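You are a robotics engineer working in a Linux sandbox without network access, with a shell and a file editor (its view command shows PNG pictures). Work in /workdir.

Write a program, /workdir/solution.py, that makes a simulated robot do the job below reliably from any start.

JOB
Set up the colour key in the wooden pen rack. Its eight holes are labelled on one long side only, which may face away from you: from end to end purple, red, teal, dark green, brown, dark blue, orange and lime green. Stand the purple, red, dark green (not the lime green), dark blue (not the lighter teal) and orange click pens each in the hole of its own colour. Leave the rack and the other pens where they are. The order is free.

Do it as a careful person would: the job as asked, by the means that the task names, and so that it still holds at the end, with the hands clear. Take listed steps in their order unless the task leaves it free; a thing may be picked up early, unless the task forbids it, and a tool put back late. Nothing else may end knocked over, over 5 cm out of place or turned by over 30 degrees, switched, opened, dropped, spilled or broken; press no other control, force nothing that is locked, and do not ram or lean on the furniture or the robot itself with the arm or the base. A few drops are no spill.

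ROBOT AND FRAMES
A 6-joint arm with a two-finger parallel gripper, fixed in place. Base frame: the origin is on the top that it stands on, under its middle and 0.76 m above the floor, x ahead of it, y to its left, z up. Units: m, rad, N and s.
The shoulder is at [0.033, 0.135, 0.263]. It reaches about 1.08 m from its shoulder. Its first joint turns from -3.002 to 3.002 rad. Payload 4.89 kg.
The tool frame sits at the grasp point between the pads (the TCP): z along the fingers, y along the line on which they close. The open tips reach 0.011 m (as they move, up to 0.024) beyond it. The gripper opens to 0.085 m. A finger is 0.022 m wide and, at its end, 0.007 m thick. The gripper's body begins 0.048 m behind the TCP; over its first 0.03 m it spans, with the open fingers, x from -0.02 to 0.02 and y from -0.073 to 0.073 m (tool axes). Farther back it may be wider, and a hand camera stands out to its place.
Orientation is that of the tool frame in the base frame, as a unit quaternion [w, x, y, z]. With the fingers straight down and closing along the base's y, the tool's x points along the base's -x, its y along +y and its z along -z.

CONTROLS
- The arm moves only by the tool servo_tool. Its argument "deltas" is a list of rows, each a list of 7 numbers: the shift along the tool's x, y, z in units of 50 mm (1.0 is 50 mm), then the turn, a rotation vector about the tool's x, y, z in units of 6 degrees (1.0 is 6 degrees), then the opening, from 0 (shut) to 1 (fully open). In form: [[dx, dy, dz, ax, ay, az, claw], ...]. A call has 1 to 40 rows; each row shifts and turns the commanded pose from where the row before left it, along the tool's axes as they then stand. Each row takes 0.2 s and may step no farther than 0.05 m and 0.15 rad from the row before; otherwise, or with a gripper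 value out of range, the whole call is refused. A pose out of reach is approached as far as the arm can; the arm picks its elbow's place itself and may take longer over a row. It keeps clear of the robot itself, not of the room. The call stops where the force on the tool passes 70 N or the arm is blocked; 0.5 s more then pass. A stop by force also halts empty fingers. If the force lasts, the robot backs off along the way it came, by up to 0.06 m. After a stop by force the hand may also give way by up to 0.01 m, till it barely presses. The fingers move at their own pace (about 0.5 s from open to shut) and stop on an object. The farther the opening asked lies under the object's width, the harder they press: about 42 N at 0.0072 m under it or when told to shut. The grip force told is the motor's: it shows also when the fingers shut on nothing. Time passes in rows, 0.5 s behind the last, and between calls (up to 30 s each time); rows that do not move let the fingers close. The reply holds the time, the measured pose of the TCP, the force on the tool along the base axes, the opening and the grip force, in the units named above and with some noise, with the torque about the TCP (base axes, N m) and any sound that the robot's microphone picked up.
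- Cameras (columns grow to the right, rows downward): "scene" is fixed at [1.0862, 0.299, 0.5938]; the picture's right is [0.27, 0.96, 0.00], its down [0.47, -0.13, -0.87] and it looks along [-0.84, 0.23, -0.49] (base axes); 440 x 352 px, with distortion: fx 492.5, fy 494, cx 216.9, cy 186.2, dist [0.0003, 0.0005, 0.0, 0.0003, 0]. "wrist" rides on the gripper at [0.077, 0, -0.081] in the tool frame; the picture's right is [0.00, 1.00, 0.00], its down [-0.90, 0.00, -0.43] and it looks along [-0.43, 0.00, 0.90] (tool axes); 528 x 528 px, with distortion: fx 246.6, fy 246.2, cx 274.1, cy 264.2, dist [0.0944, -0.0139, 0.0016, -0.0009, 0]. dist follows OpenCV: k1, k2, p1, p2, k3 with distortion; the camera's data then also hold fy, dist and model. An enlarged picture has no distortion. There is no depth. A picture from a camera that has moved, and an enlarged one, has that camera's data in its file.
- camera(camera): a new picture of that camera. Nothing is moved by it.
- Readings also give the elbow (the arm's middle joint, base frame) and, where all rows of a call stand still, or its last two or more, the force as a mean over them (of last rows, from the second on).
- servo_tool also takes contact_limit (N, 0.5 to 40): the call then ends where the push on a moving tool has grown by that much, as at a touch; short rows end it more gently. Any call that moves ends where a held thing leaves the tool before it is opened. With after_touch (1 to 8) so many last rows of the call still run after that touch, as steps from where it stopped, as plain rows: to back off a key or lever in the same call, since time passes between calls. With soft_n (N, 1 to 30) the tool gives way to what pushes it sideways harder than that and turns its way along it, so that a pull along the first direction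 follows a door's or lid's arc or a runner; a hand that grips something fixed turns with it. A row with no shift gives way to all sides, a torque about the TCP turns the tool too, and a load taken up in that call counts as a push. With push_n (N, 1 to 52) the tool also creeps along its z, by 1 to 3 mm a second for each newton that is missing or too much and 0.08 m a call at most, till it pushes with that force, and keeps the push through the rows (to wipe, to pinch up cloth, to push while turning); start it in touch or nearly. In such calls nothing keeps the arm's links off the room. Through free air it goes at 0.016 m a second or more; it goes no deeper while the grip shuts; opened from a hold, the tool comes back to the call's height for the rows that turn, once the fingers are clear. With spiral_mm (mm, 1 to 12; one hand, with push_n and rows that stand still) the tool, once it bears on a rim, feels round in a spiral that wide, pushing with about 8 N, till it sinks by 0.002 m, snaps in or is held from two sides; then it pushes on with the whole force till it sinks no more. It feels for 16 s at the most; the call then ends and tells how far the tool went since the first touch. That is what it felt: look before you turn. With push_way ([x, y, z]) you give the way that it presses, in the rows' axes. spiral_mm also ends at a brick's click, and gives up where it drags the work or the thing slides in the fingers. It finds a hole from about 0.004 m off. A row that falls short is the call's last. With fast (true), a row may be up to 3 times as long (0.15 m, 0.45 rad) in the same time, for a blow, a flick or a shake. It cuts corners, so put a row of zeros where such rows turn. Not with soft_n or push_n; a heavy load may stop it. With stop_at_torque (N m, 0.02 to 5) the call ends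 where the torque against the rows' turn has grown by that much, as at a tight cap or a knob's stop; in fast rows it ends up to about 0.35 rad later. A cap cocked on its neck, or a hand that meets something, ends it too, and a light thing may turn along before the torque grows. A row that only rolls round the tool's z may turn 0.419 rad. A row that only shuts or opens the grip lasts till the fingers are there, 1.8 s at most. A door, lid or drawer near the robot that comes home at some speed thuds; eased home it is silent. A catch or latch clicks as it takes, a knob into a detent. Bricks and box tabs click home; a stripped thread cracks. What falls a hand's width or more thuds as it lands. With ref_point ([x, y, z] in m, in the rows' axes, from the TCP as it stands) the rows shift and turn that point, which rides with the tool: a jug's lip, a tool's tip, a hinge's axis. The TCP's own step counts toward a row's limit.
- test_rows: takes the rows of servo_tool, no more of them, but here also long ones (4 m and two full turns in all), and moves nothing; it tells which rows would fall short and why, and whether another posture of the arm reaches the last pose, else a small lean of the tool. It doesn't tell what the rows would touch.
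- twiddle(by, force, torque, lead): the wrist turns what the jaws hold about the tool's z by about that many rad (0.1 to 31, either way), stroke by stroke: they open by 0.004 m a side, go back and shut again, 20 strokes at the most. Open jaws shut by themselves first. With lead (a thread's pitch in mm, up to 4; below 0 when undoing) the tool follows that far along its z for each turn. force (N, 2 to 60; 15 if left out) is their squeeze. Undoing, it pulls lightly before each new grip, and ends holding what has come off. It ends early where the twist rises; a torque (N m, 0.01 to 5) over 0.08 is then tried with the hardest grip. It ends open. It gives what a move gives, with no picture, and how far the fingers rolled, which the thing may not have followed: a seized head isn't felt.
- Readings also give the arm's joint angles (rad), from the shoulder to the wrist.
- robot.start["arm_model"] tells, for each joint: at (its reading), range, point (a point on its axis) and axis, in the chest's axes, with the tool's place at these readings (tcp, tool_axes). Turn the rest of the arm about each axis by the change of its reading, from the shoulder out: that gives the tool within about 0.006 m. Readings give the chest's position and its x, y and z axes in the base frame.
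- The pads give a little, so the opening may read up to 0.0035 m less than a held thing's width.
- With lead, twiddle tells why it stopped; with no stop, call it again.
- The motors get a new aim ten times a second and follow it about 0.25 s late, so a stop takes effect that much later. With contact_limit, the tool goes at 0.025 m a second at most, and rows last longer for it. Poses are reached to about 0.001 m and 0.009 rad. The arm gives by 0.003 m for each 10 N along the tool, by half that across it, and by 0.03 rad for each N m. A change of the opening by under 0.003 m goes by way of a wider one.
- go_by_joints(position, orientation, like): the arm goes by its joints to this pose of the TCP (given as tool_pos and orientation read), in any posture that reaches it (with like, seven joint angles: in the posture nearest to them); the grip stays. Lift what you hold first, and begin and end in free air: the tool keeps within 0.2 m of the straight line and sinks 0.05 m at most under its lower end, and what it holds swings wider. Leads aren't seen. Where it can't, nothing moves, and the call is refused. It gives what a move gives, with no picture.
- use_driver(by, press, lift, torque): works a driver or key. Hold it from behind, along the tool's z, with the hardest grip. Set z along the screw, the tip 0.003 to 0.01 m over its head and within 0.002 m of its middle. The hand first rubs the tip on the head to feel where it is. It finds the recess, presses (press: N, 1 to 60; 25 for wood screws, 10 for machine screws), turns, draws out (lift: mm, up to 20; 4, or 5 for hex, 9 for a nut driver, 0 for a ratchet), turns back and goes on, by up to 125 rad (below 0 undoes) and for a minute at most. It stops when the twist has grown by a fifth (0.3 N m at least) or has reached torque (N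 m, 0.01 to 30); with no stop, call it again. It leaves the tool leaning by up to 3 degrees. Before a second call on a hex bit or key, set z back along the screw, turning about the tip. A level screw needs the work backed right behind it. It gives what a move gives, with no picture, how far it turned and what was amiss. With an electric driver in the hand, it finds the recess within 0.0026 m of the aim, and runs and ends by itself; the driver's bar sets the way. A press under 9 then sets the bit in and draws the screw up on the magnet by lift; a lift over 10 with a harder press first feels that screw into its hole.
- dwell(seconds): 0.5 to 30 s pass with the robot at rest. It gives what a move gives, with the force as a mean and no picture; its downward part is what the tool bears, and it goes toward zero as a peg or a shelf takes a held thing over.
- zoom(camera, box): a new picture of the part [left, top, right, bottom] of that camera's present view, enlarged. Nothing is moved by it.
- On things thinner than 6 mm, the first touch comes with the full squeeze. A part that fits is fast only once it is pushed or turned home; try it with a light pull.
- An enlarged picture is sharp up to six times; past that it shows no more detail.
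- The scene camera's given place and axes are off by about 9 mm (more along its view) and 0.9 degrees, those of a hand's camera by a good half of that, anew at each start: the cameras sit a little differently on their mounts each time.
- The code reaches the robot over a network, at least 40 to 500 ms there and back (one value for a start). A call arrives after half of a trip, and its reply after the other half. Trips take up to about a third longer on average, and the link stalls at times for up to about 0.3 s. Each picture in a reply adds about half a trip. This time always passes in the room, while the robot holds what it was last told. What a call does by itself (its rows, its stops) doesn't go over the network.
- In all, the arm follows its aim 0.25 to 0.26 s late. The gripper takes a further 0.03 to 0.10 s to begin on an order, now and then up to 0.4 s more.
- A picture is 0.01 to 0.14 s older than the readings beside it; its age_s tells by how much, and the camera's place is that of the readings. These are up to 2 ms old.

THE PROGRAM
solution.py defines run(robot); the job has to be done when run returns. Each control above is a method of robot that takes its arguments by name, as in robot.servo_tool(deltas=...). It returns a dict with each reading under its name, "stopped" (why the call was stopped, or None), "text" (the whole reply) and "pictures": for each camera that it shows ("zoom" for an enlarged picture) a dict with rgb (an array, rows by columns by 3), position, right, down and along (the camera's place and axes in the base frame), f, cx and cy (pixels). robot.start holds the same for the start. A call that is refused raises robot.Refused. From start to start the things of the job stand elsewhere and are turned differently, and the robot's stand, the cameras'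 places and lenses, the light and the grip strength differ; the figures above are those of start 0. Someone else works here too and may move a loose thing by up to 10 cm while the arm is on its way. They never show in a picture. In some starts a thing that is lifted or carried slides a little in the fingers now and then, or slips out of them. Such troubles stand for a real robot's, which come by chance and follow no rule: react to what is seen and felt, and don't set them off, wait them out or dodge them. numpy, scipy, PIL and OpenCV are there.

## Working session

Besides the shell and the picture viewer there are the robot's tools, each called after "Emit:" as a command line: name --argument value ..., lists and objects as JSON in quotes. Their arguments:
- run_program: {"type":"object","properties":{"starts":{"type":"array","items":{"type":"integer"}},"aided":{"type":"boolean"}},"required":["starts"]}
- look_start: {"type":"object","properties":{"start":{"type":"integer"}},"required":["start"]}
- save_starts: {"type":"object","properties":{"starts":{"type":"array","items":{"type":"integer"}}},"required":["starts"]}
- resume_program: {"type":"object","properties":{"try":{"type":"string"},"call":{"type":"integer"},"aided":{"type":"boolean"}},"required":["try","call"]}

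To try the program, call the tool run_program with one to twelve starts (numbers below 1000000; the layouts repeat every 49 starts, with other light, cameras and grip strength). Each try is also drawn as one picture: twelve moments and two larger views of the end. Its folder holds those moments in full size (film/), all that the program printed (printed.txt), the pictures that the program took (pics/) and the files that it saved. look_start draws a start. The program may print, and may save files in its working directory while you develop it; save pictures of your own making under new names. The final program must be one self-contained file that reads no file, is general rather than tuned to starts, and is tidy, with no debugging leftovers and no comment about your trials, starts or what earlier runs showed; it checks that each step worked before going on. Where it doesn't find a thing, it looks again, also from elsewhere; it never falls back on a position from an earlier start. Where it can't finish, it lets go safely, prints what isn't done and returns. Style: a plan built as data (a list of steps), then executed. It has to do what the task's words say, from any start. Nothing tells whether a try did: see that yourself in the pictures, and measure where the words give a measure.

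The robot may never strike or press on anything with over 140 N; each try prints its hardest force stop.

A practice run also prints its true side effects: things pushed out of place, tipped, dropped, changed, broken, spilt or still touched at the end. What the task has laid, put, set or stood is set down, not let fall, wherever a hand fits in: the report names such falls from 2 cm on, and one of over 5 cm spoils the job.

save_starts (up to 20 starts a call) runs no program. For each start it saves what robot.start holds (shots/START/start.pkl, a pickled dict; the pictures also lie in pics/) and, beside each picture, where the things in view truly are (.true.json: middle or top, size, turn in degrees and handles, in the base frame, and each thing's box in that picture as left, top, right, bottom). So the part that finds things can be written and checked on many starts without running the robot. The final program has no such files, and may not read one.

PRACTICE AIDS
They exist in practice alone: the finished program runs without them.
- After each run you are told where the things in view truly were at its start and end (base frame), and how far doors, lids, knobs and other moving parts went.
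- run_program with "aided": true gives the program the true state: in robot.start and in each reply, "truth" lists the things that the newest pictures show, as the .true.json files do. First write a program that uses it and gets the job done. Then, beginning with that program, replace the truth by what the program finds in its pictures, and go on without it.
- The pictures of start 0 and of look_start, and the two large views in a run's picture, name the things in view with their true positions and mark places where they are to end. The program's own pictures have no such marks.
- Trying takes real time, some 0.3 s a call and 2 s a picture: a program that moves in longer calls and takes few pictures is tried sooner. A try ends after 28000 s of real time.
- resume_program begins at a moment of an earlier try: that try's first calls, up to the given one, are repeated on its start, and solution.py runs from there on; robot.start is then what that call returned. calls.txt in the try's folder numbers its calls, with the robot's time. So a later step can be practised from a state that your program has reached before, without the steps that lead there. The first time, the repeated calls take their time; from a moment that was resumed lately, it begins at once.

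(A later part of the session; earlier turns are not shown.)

```bash
cd /workdir; ls; ls dev runs; cat dev/p1_base.py
```

```text
dev
pics
runs
shots
solution.py
start0
dev:
a.png
aided.py
b.png
cal_006_start1.pkl
cal_006_start5.pkl
cal_007_start11.pkl
cal_007_start2.pkl
cal_007_start6.pkl
cal_007_start7.pkl
h.py
lib0.py
m0.png
m1.png
mont.py
p1_base.py
p2a_view.py
p2b_find.py
p3_desk.py
sheet.py
t1.py
t2.py
t3.py
t4.py
t5.py
t6.py
t_kin.py

runs:
002_start1
004_start0
005_start0
006_start1
006_start5
007_start11
007_start2
007_start6
007_start7
"""Stands five click pens, tip down, each in the rack hole that bears its colour."""
import functools
import itertools
from collections import namedtuple

import cv2
import numpy as np
from scipy import ndimage
from scipy.optimize import least_squares
from scipy.spatial import cKDTree
from scipy.spatial.transform import Rotation

DEG = np.pi / 180
UP = np.array([0.0, 0.0, 1.0])

LABELS = ["purple", "red", "teal", "dark green", "brown", "dark blue", "orange", "lime green"]
WANTED = ["purple", "red", "dark green", "dark blue", "orange"]
# Each colour's hue, and how far off a hue may be (degrees).
HUES = {"purple": (260, 17), "red": (355, 14), "teal": (195, 20), "dark green": (146, 28),
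        "dark blue": (229, 14), "orange": (24, 16), "lime green": (98, 28)}

# The rack. Its x runs along the holes, from purple to lime green.
RACK_TOP, RACK_FLOOR = 0.058, 0.010
RACK_HALF_LENGTH, RACK_HALF_WIDTH, FOOT_HALF_WIDTH = 0.110, 0.019, 0.036
HOLE_HALF, LABEL_Z = 0.007, 0.044
HOLE_X = (np.arange(8) - 3.5) * 0.026

# A pen. Places on it count from its middle toward its tip.
PEN_RADIUS, PEN_HALF = 0.005, 0.067
SLEEVE_START, SLEEVE_END, CONE_RADIUS = 0.0262, 0.0552, 0.0042

# The hand.
FULL_OPEN, PICK_OPEN, RELEASE_OPEN = 0.085, 0.022, 0.021
FINGER_END, FINGER_HALF, FINGER_THICK = 0.024, 0.011, 0.007
TRAVEL_Z = 0.20


class Trouble(Exception):
    """A step did not work."""


# ---------------------------------------------------------------- geometry

def unit(v):
    return v / np.linalg.norm(v, axis=-1, keepdims=True)


def heading(yaw):
    return np.array([np.cos(yaw), np.sin(yaw), 0.0])


def yaw_of(v):
    return np.arctan2(v[1], v[0])


def wrap(angle):
    return (angle + np.pi) % (2 * np.pi) - np.pi


def turn(vector):
    return cv2.Rodrigues(np.asarray(vector, float))[0]


def turn_vector(matrix):
    return Rotation.from_matrix(matrix).as_rotvec()


def at_height(point, z):
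    return np.array([point[0], point[1], z])


class Pose(namedtuple("Pose", "p yaw tilt roll", defaults=(0.0, 0.0))):
    """A tool pose. The camera's side faces `yaw`, the fingers are raised that way from
    straight down by `tilt`, and the whole is rolled about that level line by `roll`."""

    @classmethod
    def from_axes(cls, p, axes):
        side = axes[:, 1]
        yaw = yaw_of(side) + np.pi / 2
        ahead = heading(yaw)
        return cls(p, yaw, np.arctan2(ahead @ axes[:, 2], ahead @ axes[:, 0]), -np.arcsin(side[2]))

    @property
    def axes(self):
        c, s = np.cos(self.tilt), np.sin(self.tilt)
        tilted = np.array([[c, 0, s], [0, -1, 0], [s, 0, -c]])
        return turn(self.yaw * UP) @ turn([self.roll, 0, 0]) @ tilted

    def to_base(self, points):
        return self.p + np.asarray(points) @ self.axes.T

    def shifted(self, by):
        return self._replace(p=self.p + by)

    def raised_to(self, z):
        return self._replace(p=at_height(self.p, max(z, self.p[2])))

    def placing(self, tool_point, place):
        """The pose, turned as this one, that brings a point of the tool to a place."""
        return self._replace(p=place - self.axes @ tool_point)


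def between(a, b, step=0.04, angle=0.12):
    """Evenly spaced poses from a (left out) to b."""
    change = np.subtract(b[1:], a[1:])
    swing = np.hypot(change[0], change[1]) + abs(change[2])
    count = int(np.ceil(max(np.linalg.norm(b.p - a.p) / step, swing / angle, 1)))
    return [Pose(a.p + t * (b.p - a.p), *(a[1:] + t * change)) for t in np.arange(1, count + 1) / count]


class Pen(namedtuple("Pen", "middle way")):
    """A pen's middle and the unit vector toward its tip."""

    def point(self, s):
        return self.middle + np.multiply.outer(s, self.way)

    def distance(self, points):
        s = np.clip((points - self.middle) @ self.way, -PEN_HALF, PEN_HALF)
        return np.linalg.norm(points - self.point(s), axis=-1) - PEN_RADIUS

    def to_base(self, pose):
        return Pen(pose.to_base(self.middle), pose.axes @ self.way)

    def to_tool(self, pose):
        return Pen((self.middle - pose.p) @ pose.axes, self.way @ pose.axes)


class Rack(namedtuple("Rack", "x y yaw")):
    def to_base(self, points):
        return np.asarray(points) @ turn(self.yaw * UP).T + [self.x, self.y, 0]

    def to_rack(self, points):
        return (np.asarray(points) - [self.x, self.y, 0]) @ turn(self.yaw * UP)

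    def reversed(self):
        return self._replace(yaw=wrap(self.yaw + np.pi))

    def mouth(self, colour):
        return self.to_base([HOLE_X[LABELS.index(colour)], 0, RACK_TOP])

    def distance(self, points):
        local = self.to_rack(points)
        local[..., :2] = np.abs(local[..., :2])
        blocks = [(RACK_HALF_LENGTH, RACK_HALF_WIDTH, RACK_TOP), (RACK_HALF_LENGTH, FOOT_HALF_WIDTH, RACK_FLOOR)]
        return np.min([np.linalg.norm(np.maximum(local - b, 0), axis=-1) + np.minimum((local - b).max(-1), 0)
                       for b in blocks], axis=0)


@functools.lru_cache
def hand_outline(opening, camera):
    """Points on the outside of the fingers, the hand and its camera, in the tool frame."""
    g = opening / 2
    # z, half size along x, outer y and inner y of a finger with its links
    levels = np.array([[-0.080, 0.020, 0.062 + g / 4, 0.0],
                       [-0.060, 0.019, 0.063 + g / 4, 0.0],
                       [-0.023, 0.015, g + 0.031, g],
                       [-0.013, 0.012, g + 0.013, g],
                       [FINGER_END, FINGER_HALF, g + FINGER_THICK, g]])
    points = []
    for z in np.linspace(levels[0, 0], FINGER_END, 27):
        x, outer, inner = (np.interp(z, levels[:, 0], column) for column in levels.T[1:])
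        ring = [(i * x, outer) for i in (-1, -0.5, 0, 0.5, 1)]
        ring += [(i * x, y) for i in (-1, 1) for y in np.arange(inner, outer - 0.004, 0.009)]
        points += [(u, side * v, z) for u, v in ring for side in (-1, 1)]
    angles = np.arange(0, 360, 15) * DEG
    for z in np.arange(-0.070, -0.25, -0.012):
        points += [(0.039 * np.cos(a), 0.044 * np.sin(a), z) for a in angles]
    points += [camera + np.multiply(corner, 0.02) for corner in itertools.product((-1, 0, 1), repeat=3)]
    return np.array(points)


# ---------------------------------------------------------------- the arm

class Arm:
    """Moves the tool, and knows the arm's joints well enough to tell what is in reach."""

    ELBOW, WRIST, ROLL = 3, 5, 6

    def __init__(self, robot):
        self.robot = robot
        self.state = robot.start
        self.model = {key: np.array(value) for key, value in robot.start["arm_model"].items()}
        self.chest = np.array(robot.start["chest position"])
        self.chest_axes = np.array(robot.start["chest axes"]).T
        self.asked_opening = min(self.opening, FULL_OPEN)

    @property
    def pose(self):
        w, x, y, z = self.state["orientation"]
        return Pose.from_axes(np.array(self.state["tool_pos"]), Rotation.from_quat([x, y, z, w]).as_matrix())

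    @property
    def opening(self):
        return self.state["opening"]

    def _forward(self, joints):
        """The tool's place, axes and Jacobian at these joint angles."""
        axes, origin, pivots, spins = self.chest_axes, self.chest, [], []
        for point, axis, angle in zip(self.model["point"], self.model["axis"], joints - self.model["at"]):
            pivots.append(origin + axes @ point)
            spins.append(axes @ axis)
            axes = axes @ turn(axis * angle)
            origin = pivots[-1] - axes @ point
        place = origin + axes @ self.model["tcp"]
        jacobian = np.hstack([np.cross(spins, place - np.array(pivots)), spins]).T
        return place, axes @ self.model["tool_axes"].T, jacobian

    def _follow(self, path):
        """Joint angles along a path from here, with the last joint unbounded; None if out of reach."""
        joints, track = np.array(self.state["joint angles"]), []
        low, high = self.model["range"][:self.ROLL].T
        for pose in path:
            aim = pose.axes
            for _ in range(12):
                place, axes, jacobian = self._forward(joints)
                error = np.r_[pose.p - place, np.cross(axes.T, aim.T).sum(0) / 2]
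                if np.abs(error).max() < 1e-3:
                    break
                joints = joints + jacobian.T @ np.linalg.solve(jacobian @ jacobian.T + 1e-5 * np.eye(6), error)
            else:
                return None
            if np.any(joints[:self.ROLL] < low - 1e-3) or np.any(joints[:self.ROLL] > high + 1e-3):
                return None
            track.append(joints)
        return np.array(track)

    def reach(self, goal, margin=0.04):
        """The goal with its yaw wound the way that the wrist can turn; None if it is out of easy reach."""
        here = self.pose
        upright = [here, here._replace(tilt=0.0, roll=0.0), Pose(goal.p, here.yaw + wrap(goal.yaw - here.yaw))]
        goal = goal._replace(yaw=upright[-1].yaw)
        stops = upright + [goal]
        track = self._follow([pose for a, b in zip(stops, stops[1:]) for pose in between(a, b, 0.15, 0.4)])
        if track is None:
            return None
        joints, ranges = track[-1], self.model["range"]
        roll = wrap(joints[self.ROLL])
        if (abs(roll) > ranges[self.ROLL, 1] - margin or joints[self.ELBOW] > ranges[self.ELBOW, 1] - 4 * margin
                or abs(np.sin(joints[self.WRIST])) < 0.3):
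            return None
        return goal._replace(yaw=goal.yaw + joints[self.ROLL] - roll)

    def _send(self, path, rest=0, **options):
        """Runs the tool through the poses, then rests for some rows. Tells whether it got through."""
        track = self._follow(path)
        if track is None:
            raise Trouble("the way is out of the arm's reach")
        limit = self.model["range"][self.ROLL, 1] - 0.01
        excess = track[:, self.ROLL] - np.clip(track[:, self.ROLL], -limit, limit)
        claw = self.asked_opening / FULL_OPEN
        place, axes, rows = self.pose.p, self.pose.axes, []
        for pose, over in zip(path, excess):
            aim = pose.axes @ turn([0, 0, -over])
            rows.append([*((pose.p - place) @ axes / 0.05), *(turn_vector(axes.T @ aim) / (6 * DEG)), claw])
            place, axes = pose.p, aim
        rows = np.array(rows + [[0] * 6 + [claw]] * rest).tolist()
        for first in range(0, len(rows), 40):
            self.state = self.robot.servo_tool(deltas=rows[first:first + 40], **options)
            if self.state["stopped"]:
                return False
        return True

    def move(self, *stops, step=0.04):
        """Goes through the poses in straight lines and comes to rest."""
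        path = [self.pose]
        for stop in stops:
            wound = self.reach(stop, margin=-0.08)
            if wound is None:
                raise Trouble("a pose is out of the arm's reach")
            path += between(path[-1], wound, step)
        if not self._send(path[1:], rest=3):
            raise Trouble(self.state["stopped"])

    def settle(self, goal, within=0.0008):
        """Goes to a pose close by, and corrects what the arm misses it by."""
        for _ in range(4):
            self.move(goal, step=0.015)
            if np.linalg.norm(self.pose.p - goal.p) < within:
                break

    def feel(self, goal, force=3.0):
        """Creeps toward a pose, and tells whether the tool touched something on the way."""
        here = self.pose
        goal = goal._replace(yaw=here.yaw + wrap(goal.yaw - here.yaw))
        return not self._send(between(here, goal, step=0.003), contact_limit=force)

    def grip(self, opening):
        self.asked_opening = opening
        self.state = self.robot.servo_tool(deltas=[[0.0] * 6 + [opening / FULL_OPEN]] * 3)
```

```bash
cd /workdir; cat dev/p2a_view.py dev/p2b_find.py
```

```text
# ---------------------------------------------------------------- pictures

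class View:
    """An undistorted picture and where it was taken from; `axes` has the columns right, down and along."""

    def __init__(self, picture, place, axes, tool=None):
        self.picture, self.place, self.axes, self.tool = picture, place, axes, tool
        self.rgb = np.asarray(picture["rgb"], np.float32)
        self.grey = self.rgb.mean(2) + 1
        self.hsv = cv2.cvtColor(blur(self.rgb, 0.7), cv2.COLOR_RGB2HSV)
        self.f, self.centre = picture["f"], np.array([picture["cx"], picture["cy"]])

    @classmethod
    def as_given(cls, picture, tool=None):
        return cls(picture, np.array(picture["position"]),
                   np.column_stack([picture[key] for key in ("right", "down", "along")]), tool)

    def project(self, points):
        local = (points - self.place) @ self.axes
        return local[..., :2] / np.maximum(local[..., 2:], 1e-4) * self.f + self.centre

    def rays(self, pixels):
        return unit(np.c_[(pixels - self.centre) / self.f, np.ones(len(pixels))]) @ self.axes.T

    def shows(self, points):
        pixels = self.project(points)
        return np.all((pixels >= 0) & (pixels <= np.subtract(self.rgb.shape[1::-1], 1)), axis=-1)

    def sample(self, image, points):
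        """The image's values where the points show, and zero outside of it."""
        pixels = self.project(points).astype(np.float32)
        values = cv2.remap(image, pixels.reshape(-1, pixels.shape[-2], 2), None, cv2.INTER_LINEAR)
        return values.reshape(pixels.shape[:-1] + image.shape[2:])

    def footprint(self, z, cell, farthest=1.0):
        """A level grid of points, rows along x, that covers the picture within the arm's surroundings."""
        rows, columns = self.rgb.shape[:2]
        rays = self.rays(np.array([[0, 0], [columns, 0], [0, rows], [columns, rows]]))
        corners = self.place + rays * (z - self.place[2]) / np.minimum(rays[:, 2:], -0.1)
        return grid(np.clip(corners.min(0), -farthest, farthest - 0.2), np.clip(corners.max(0), 0.2 - farthest, farthest), z, cell)


def grid(low, high, z, cell):
    x, y = np.meshgrid(np.arange(low[0], high[0], cell), np.arange(low[1], high[1], cell), indexing="ij")
    return np.stack([x, y, np.full_like(x, z)], axis=-1)


def blur(image, sigma):
    return cv2.GaussianBlur(image, (0, 0), sigma)


def common_marks(views):
    """Marks on the desk that two views share: the views' numbers and the marks' rays in each."""
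    sift, found = cv2.SIFT_create(2500, contrastThreshold=0.02), []
    for view in views:
        cell = view.place[2] / view.f
        plane = view.footprint(0.0, cell)
        shade = np.log(view.grey + 10)
        flat = view.sample(np.clip(128 + 300 * (shade - blur(shade, 12)), 0, 255), plane).astype(np.uint8)
        marks, looks = sift.detectAndCompute(flat, cv2.erode(view.shows(plane).astype(np.uint8), np.ones((15, 15))))
        if len(marks) < 2:
            raise Trouble("a picture shows no marks to calibrate on")
        cells = np.array([mark.pt[::-1] for mark in marks]) - 0.25
        found.append((plane[0, 0] + np.c_[cells * cell, np.zeros(len(cells))], looks))
    numbers, rays = [], []
    for i, j in itertools.combinations(range(len(views)), 2):
        for best, second in cv2.BFMatcher().knnMatch(found[i][1], found[j][1], k=2):
            a, b = found[i][0][best.queryIdx], found[j][0][best.trainIdx]
            if best.distance < 0.75 * second.distance and np.linalg.norm(a - b) < 0.05:
                numbers.append((i, j))
                rays.append((unit(a - views[i].place) @ views[i].axes, unit(b - views[j].place) @ views[j].axes))
    return np.array(numbers), np.array(rays)


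class Mount(namedtuple("Mount", "shift twist offset")):
    """What the hand camera's given pose is off by: a shift and a twist in its own axes, and an offset in
    the base frame between the camera's readings and the tool's."""

    def view(self, picture, tool):
        given = View.as_given(picture)
        return View(picture, given.place + given.axes @ self.shift - self.offset, given.axes @ turn(self.twist), tool)


def calibrate(views):
    """The mount for which views, taken as given from several sides, agree on the marks of the desk top."""
    numbers, rays = common_marks(views)
    if len(numbers) < 100:
        raise Trouble("too few marks to calibrate on")
    places, axes = np.array([v.place for v in views])[numbers], np.array([v.axes for v in views])[numbers]

    def misses(x, chosen):
        origins = places[chosen] + axes[chosen] @ x[:3]
        ways = np.einsum("mkij,mkj->mki", axes[chosen], rays[chosen] @ turn(x[3:]).T)
        hits = origins - ways * origins[..., 2:] / ways[..., 2:]
        return (hits[:, 0, :2] - hits[:, 1, :2]).ravel()

    x, chosen = np.zeros(6), np.ones(len(numbers), bool)
    for scale in (0.005, 0.001, 0.0003):
        x = least_squares(misses, x, loss="cauchy", f_scale=scale, x_scale=0.01, gtol=1e-14, args=(chosen,)).x
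        chosen = np.linalg.norm(misses(x, slice(None)).reshape(-1, 2), axis=1) < 3 * scale
        if chosen.sum() < 60:
            raise Trouble("the views disagree on the desk top")
    terms = np.vstack([np.c_[v.tool.axes, np.eye(3)[:, :2]] for v in views])
    offset = np.linalg.lstsq(terms, np.concatenate([v.place - v.tool.p for v in views]), rcond=None)[0][3:]
    return Mount(x[:3], x[3:], np.r_[offset, 0.0])


# ---------------------------------------------------------------- finding things

def ramp(x, low, high):
    return np.clip((x - low) / (high - low), 0, 1)


def colour_map(view, colour):
    """How much each pixel is of this colour, from 0 to 1."""
    hue, saturation, value = cv2.split(view.hsv)
    middle, spread = HUES[colour]
    off = np.abs((hue - middle + 180) % 360 - 180)
    return ramp(off, spread, spread / 2) * ramp(saturation, 0.25, 0.5) * ramp(value, 8, 20)


def rubber_map(view):
    """How much each pixel looks like a pen's dark grey rubber sleeve."""
    _, saturation, value = cv2.split(view.hsv)
    return ramp(saturation * value / (value + 10), 0.42, 0.25) * ramp(value, 135, 100)


def climb(score, start, spans, rounds=9, count=250):
    """The values near `start` with the highest score, and that score; `score` rates many rows at once."""
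    chance = np.random.default_rng(0)
    best, spans = np.array(start, float), np.array(spans)
    for _ in range(rounds):
        rows = np.vstack([best, best + chance.uniform(-1, 1, (count, len(best))) * spans])
        scores = score(rows)
        best, spans = rows[scores.argmax()], spans * 0.65
    return best, scores.max()


def patch(along, across):
    return np.array(list(itertools.product(along, across))) / 1000


class PenFinder:
    """Rates and finds poses of the pen of one colour in one view."""

    BARREL, REAR, SLEEVE = np.arange(-22, 25, 4), np.arange(-64, -25, 5), np.arange(28, 51, 3)

    def __init__(self, view, colour):
        self.view = view
        tint = colour_map(view, colour)
        chroma = view.hsv[..., 1] * view.hsv[..., 2]
        self.maps = np.dstack([tint, tint * chroma, rubber_map(view)]).astype(np.float32)

    def _reader(self, middles, ways):
        """A function that gives the maps' means over a patch (mm along, mm across) of each pen pose."""
        sides = unit(np.cross(ways, self.view.place - middles))
        fronts = np.cross(sides, ways)

        def read(along, across):
            s, t = patch(along, across).T
            bulge = np.sqrt(np.maximum(PEN_RADIUS ** 2 - t ** 2, 0))
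            points = middles[:, None] + np.c_[s, t, bulge] @ np.stack([ways, sides, fronts], axis=1)
            return self.view.sample(self.maps, points).mean(1).T
        return read

    def _barrel(self, read, along):
        tint, strength, _ = read(along, (-3, 0, 3))
        beside = np.sort([read(along, (t,))[1] for t in (-7.5, 7.5)], axis=0)
        return tint * ramp(1 - (0.3 * beside[0] + 0.7 * beside[1]) / (strength + 1), 0.1, 0.55)

    def likeness(self, middles, ways):
        """From 0 to 1: is there a coloured barrel of a pen's width, with a sleeve ahead of it?"""
        read = self._reader(middles, ways)
        beside = np.minimum(read(self.SLEEVE, (-8,))[2], read(self.SLEEVE, (8,))[2])
        return self._barrel(read, self.BARREL) * read(self.SLEEVE, (-3, 0, 3))[2] * (1 - 0.6 * beside)

    def sharpness(self, middles, ways):
        """Greatest where the pen's sides and the rim between barrel and sleeve lie on those in the picture."""
        read = self._reader(middles, ways)
        inside, outside, steps = (-4.6, -3.8, -3, 3, 3.8, 4.6), (-7, -6.2, -5.4, 5.4, 6.2, 7), np.array([0.4, 1.2, 2.5])
        level = read(self.BARREL, (-3, 0, 3))[1].max() + 1
        sides = [read(part, inside) - read(part, outside) for part in (self.BARREL, self.REAR, self.SLEEVE)]
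        rim = read(1000 * SLEEVE_START - steps, (-2, 0, 2)) - read(1000 * SLEEVE_START + steps, (-2, 0, 2))
        return (sides[0][1] + 0.5 * sides[1][1] + rim[1]) / level + sides[2][2]

    def refine(self, pen, span=0.004):
        """The pen shifted and turned on its level to fit the picture; None if it is not there."""
        def poses(rows):
            yaws, level = yaw_of(pen.way) + rows[:, 2], np.hypot(*pen.way[:2])
            ways = np.c_[np.cos(yaws) * level, np.sin(yaws) * level, np.full(len(rows), pen.way[2])]
            return pen.point(SLEEVE_START) + rows * [1, 1, 0] - SLEEVE_START * ways, ways

        row, _ = climb(lambda rows: self.likeness(*poses(rows)), [0, 0, 0], [span, span, 6 * DEG], rounds=3)
        row, _ = climb(lambda rows: self.sharpness(*poses(rows)), row, [0.003, 0.003, 3 * DEG])
        middles, ways = poses(row[None])
        self.last = self.likeness(middles, ways)[0] #DBG
        return Pen(middles[0], ways[0]) if self.likeness(middles, ways)[0] > 0.45 else None

    def lying(self):
        """The pen, taken to lie on the desk top, anywhere in the picture; None if it does not show."""
        view = self.view
        plane = view.footprint(PEN_RADIUS, 0.002)
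        tint, strength, rubber = cv2.split(blur(view.sample(self.maps, plane), 2))
        promise = tint * rubber * strength / (blur(strength, 8) + 5)
        rims = plane.reshape(-1, 3)[np.argsort(-promise, axis=None)[:min(400, np.sum(promise > 0.04))]]
        self.last = 0 #DBG
        if not len(rims):
            return None
        ways = np.tile([heading(yaw * DEG) for yaw in range(0, 360, 5)], (len(rims), 1))
        middles = np.repeat(rims, 72, axis=0) - SLEEVE_START * ways
        best = self.likeness(middles, ways).argmax()
        return self.refine(Pen(middles[best], ways[best]))

    def in_hand(self, held, pivot):
        """The held pen in the tool frame, after any slide along itself or swing about the pivot between
        the pads; None if it does not show."""
        view, tool = self.view, self.view.tool
        reach = (pivot - held.middle) @ held.way

        def poses(rows):
            pitch = np.arctan2(held.way[2], held.way[0]) + rows[:, 1]
            ways = unit(np.c_[np.cos(pitch), rows[:, 2], np.sin(pitch)])
            return tool.to_base(pivot + ways * (rows[:, :1] - reach)), ways @ tool.axes.T

        def ridge(row, s, radius):
            """Points along the pen's side that faces the camera, and the way across it."""
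            (middle,), (way,) = poses(np.array([row]))
            side = unit(np.cross(way, view.place - middle))
            return middle + np.outer(s, way) + np.outer(radius, np.cross(side, way)), side

        def edge(row, s, radius, image, window):
            """The pixel near place s where the image rises most steeply toward the tip."""
            steps = np.arange(-window, window, 0.00005)
            points, side = ridge(row, s + steps, np.full(len(steps), radius))
            profile = view.sample(image, points[:, None] + np.outer(np.linspace(-0.002, 0.002, 9), side)).mean(1)
            return view.project(points[ndimage.gaussian_filter1d(profile, 8, order=1).argmax()])

        def outline(rows):
            read = self._reader(*poses(rows))
            cone = read((48, 51, 54), (-2, 0, 2))[2] - read((57, 60, 63), (-4, 4))[2]
            return self.sharpness(*poses(rows)) + 0.5 * cone - 0.3 * np.abs(rows[:, 1])

        starts = np.array(list(itertools.product(np.arange(-0.04, 0.041, 0.002), np.arange(-30, 31, 10) * DEG, [0])))
        row = starts[(self.likeness(*poses(starts)) - 0.2 * np.abs(starts[:, 1])).argmax()]
        row, _ = climb(outline, row, [0.005, 10 * DEG, 2 * DEG])
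        self.last = self.likeness(*poses(row[None]))[0]; self.coarse = row.copy() #DBG
        if self.likeness(*poses(row[None]))[0] < 0.25:
            return None
        rims, radii = np.array([SLEEVE_START, SLEEVE_END]), np.array([PEN_RADIUS, CONE_RADIUS])
        seen = np.array([edge(row, rims[0], radii[0], -np.ptp(view.rgb, axis=2), 0.003),
                         edge(row, rims[1], radii[1], view.rgb.max(2), 0.005)])
        row[:2] = least_squares(lambda x: (view.project(ridge([*x, row[2]], rims, radii)[0]) - seen)[:, 1],
                                row[:2], x_scale=[0.001, 0.01]).x
        self.fine = row #DBG
        (middle,), (way,) = poses(row[None])
        return Pen(middle, way).to_tool(tool)

    def stands_in(self, mouth):
        """Whether the pen's barrel rises straight out of this hole."""
        def score(rows):
            ways = unit(np.c_[rows[:, :2] * -1, np.full(len(rows), RACK_FLOOR - RACK_TOP)])
            return self._barrel(self._reader(mouth + np.c_[rows[:, 2:], np.zeros(len(rows))], ways), np.arange(-36, -3, 3))

        leans, shifts = np.linspace(-0.005, 0.005, 5), np.linspace(-0.003, 0.003, 5)
        self.last = score(np.array(list(itertools.product(leans, leans, shifts, shifts)))).max() #DBG
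        return score(np.array(list(itertools.product(leans, leans, shifts, shifts)))).max() > 0.5


def hole_contrasts(view, rows, margins):
    """For rack poses (x, y, yaw): how much darker it is inside each hole's four edges than outside."""
    normals = np.array([[1, 0], [-1, 0], [0, 1], [0, -1]])
    local = np.array([[[[[x, 0] + n * (HOLE_HALF + side * m) + n[::-1] * t for m in margins for t in (-0.003, 0, 0.003)]
                        for n in normals] for x in HOLE_X] for side in (1, -1)])
    flat = (local[..., 0] + 1j * local[..., 1]).ravel() * np.exp(1j * rows[:, 2:]) + rows[:, :1] + 1j * rows[:, 1:2]
    points = np.stack([flat.real, flat.imag, np.full(flat.shape, RACK_TOP)], axis=-1)
    outside, inside = np.moveaxis(view.sample(view.grey, points).reshape(len(rows), *local.shape[:-1]), 1, 0)
    return (np.tanh(4 * (outside - inside) / (outside + inside + 10)) * (np.minimum(inside, outside) > 0)).mean(-1)


def hole_likeness(view, rack):
    """For each hole, the contrast at its two weaker edges."""
    return np.sort(hole_contrasts(view, np.array([rack]), [0.002, 0.004])[0], axis=1)[:, :2].mean(1)


def refine_rack(view, rack, span=0.005):
    """The rack's pose fitted to its holes in the picture; None if they are not there."""
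    def score(margins):
        return lambda rows: hole_contrasts(view, rows, margins).mean((1, 2))

    row, _ = climb(score([0.0015, 0.004]), rack, [span, span, 3 * DEG], rounds=4)
    row, _ = climb(score([0.0003, 0.0008, 0.0016]), row, [0.002, 0.002, DEG], rounds=7)
    rack = Rack(*row)
    shown = view.shows(np.array([rack.mouth(colour) for colour in LABELS]))
    return rack if np.sum(hole_likeness(view, rack)[shown] > 0.2) >= max(3, 0.5 * shown.sum()) else None


def count_off(view, rack):
    """Of this pose and those that are some whole holes off, the one whose holes and ends all fit."""
    def fit(pose):
        ends = [[(end * (RACK_HALF_LENGTH + step), y, RACK_TOP) for end in (-1, 1) for y in (-0.013, 0, 0.013)]
                for step in (-0.004, 0.004)]
        inside, outside = view.sample(view.grey, pose.to_base(ends))
        ends_fit = np.tanh(4 * (inside - outside) / (inside + outside + 10)) * (np.minimum(inside, outside) > 0)
        return hole_likeness(view, pose).sum() + 3 * ends_fit.mean() + 2 * max(
            label_match(view, pose), label_match(view, pose.reversed()))

    return max((Rack(*rack.to_base([x - HOLE_X[3], 0, 0])[:2], rack.yaw) for x in HOLE_X[:7]), key=fit)


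def find_rack(view):
    """The rack, anywhere in the picture and either way round; None if it does not show."""
    cell = 0.003
    plane = view.footprint(RACK_TOP, cell)
    flat = view.sample(np.log(blur(view.grey, 0.7) + 20), plane)
    flat[~view.shows(plane)] = np.median(flat[flat > 0])
    flat = np.tanh(4 * (flat - blur(flat, 4)))
    around = grid([-40 * cell] * 2, [40.5 * cell] * 2, 0.0, cell)
    guesses = []
    for yaw in np.arange(0, 180, 3) * DEG:
        x, y, _ = np.abs(Rack(0, 0, yaw).to_rack(around)).transpose(2, 0, 1)
        top = (x < RACK_HALF_LENGTH) & (y < RACK_HALF_WIDTH - cell)
        holes = (np.abs(x[..., None] - HOLE_X).min(-1) < HOLE_HALF) & (y < HOLE_HALF)
        match = cv2.filter2D(flat, -1, (top / top.sum() - holes / holes.sum()).astype(np.float32))
        guesses.append((match.max(), Rack(*plane.reshape(-1, 3)[match.argmax(), :2], yaw)))
    rack = refine_rack(view, max(guesses)[1])
    return rack and refine_rack(view, count_off(view, rack), span=0.002)


def label_match(view, rack):
    """The share of the labels in view, on the side that faces the camera, that have the expected colour."""
    side = np.sign(rack.to_rack(view.place)[1]) * RACK_HALF_WIDTH
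    matches = []
    for colour, x in zip(LABELS, HOLE_X):
        spots = rack.to_base([(x + dx, side, LABEL_Z + dz) for dx in (-0.006, 0, 0.006) for dz in (-0.001, 0.001)])
        if colour not in ("brown", "orange") and view.shows(spots).all():
            matches.append(view.sample(colour_map(view, colour), spots).mean() > 0.4)
    return np.mean(matches) if matches else 0.0


def relief(views, plane):
    """Compares the views level by level. Gives the points that stand above the desk top, and for each
    point of the plane whether the desk top itself shows there."""
    heights = np.arange(0, 0.061, 0.003)
    shades = [np.log(view.rgb + 15) for view in views]
    shown = [ndimage.binary_erosion(view.shows(plane) & view.shows(plane + heights[-1] / 2 * UP), iterations=7)
             for view in views]
    agreements = []
    for z in heights:
        flats = [blur(view.sample(shade, plane + z * UP), 0.7) for view, shade in zip(views, shades)]
        flats = [flat - blur(flat, 2.5) for flat in flats]
        powers = [blur((flat * flat).sum(-1), 2.5) + 1e-4 for flat in flats]
        total, pairs = 0.0, 1e-6
        for i, j in itertools.combinations(range(len(views)), 2):
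            both = shown[i] & shown[j] & (np.linalg.norm(views[i].place - views[j].place) > 0.05)
            total = total + both * 2 * blur((flats[i] * flats[j]).sum(-1), 2.5) / (powers[i] + powers[j])
            pairs = pairs + both
        agreements.append(total / pairs)
    height, agreement = ndimage.median_filter(heights[np.argmax(agreements, axis=0)], 11), np.max(agreements, axis=0)
    raised = ndimage.binary_closing((height > 0.004) & (agreement > 0.5), iterations=2)
    return (plane + height[..., None] * UP)[ndimage.binary_erosion(raised, iterations=4)], (height == 0) & (agreement > 0.3)
```

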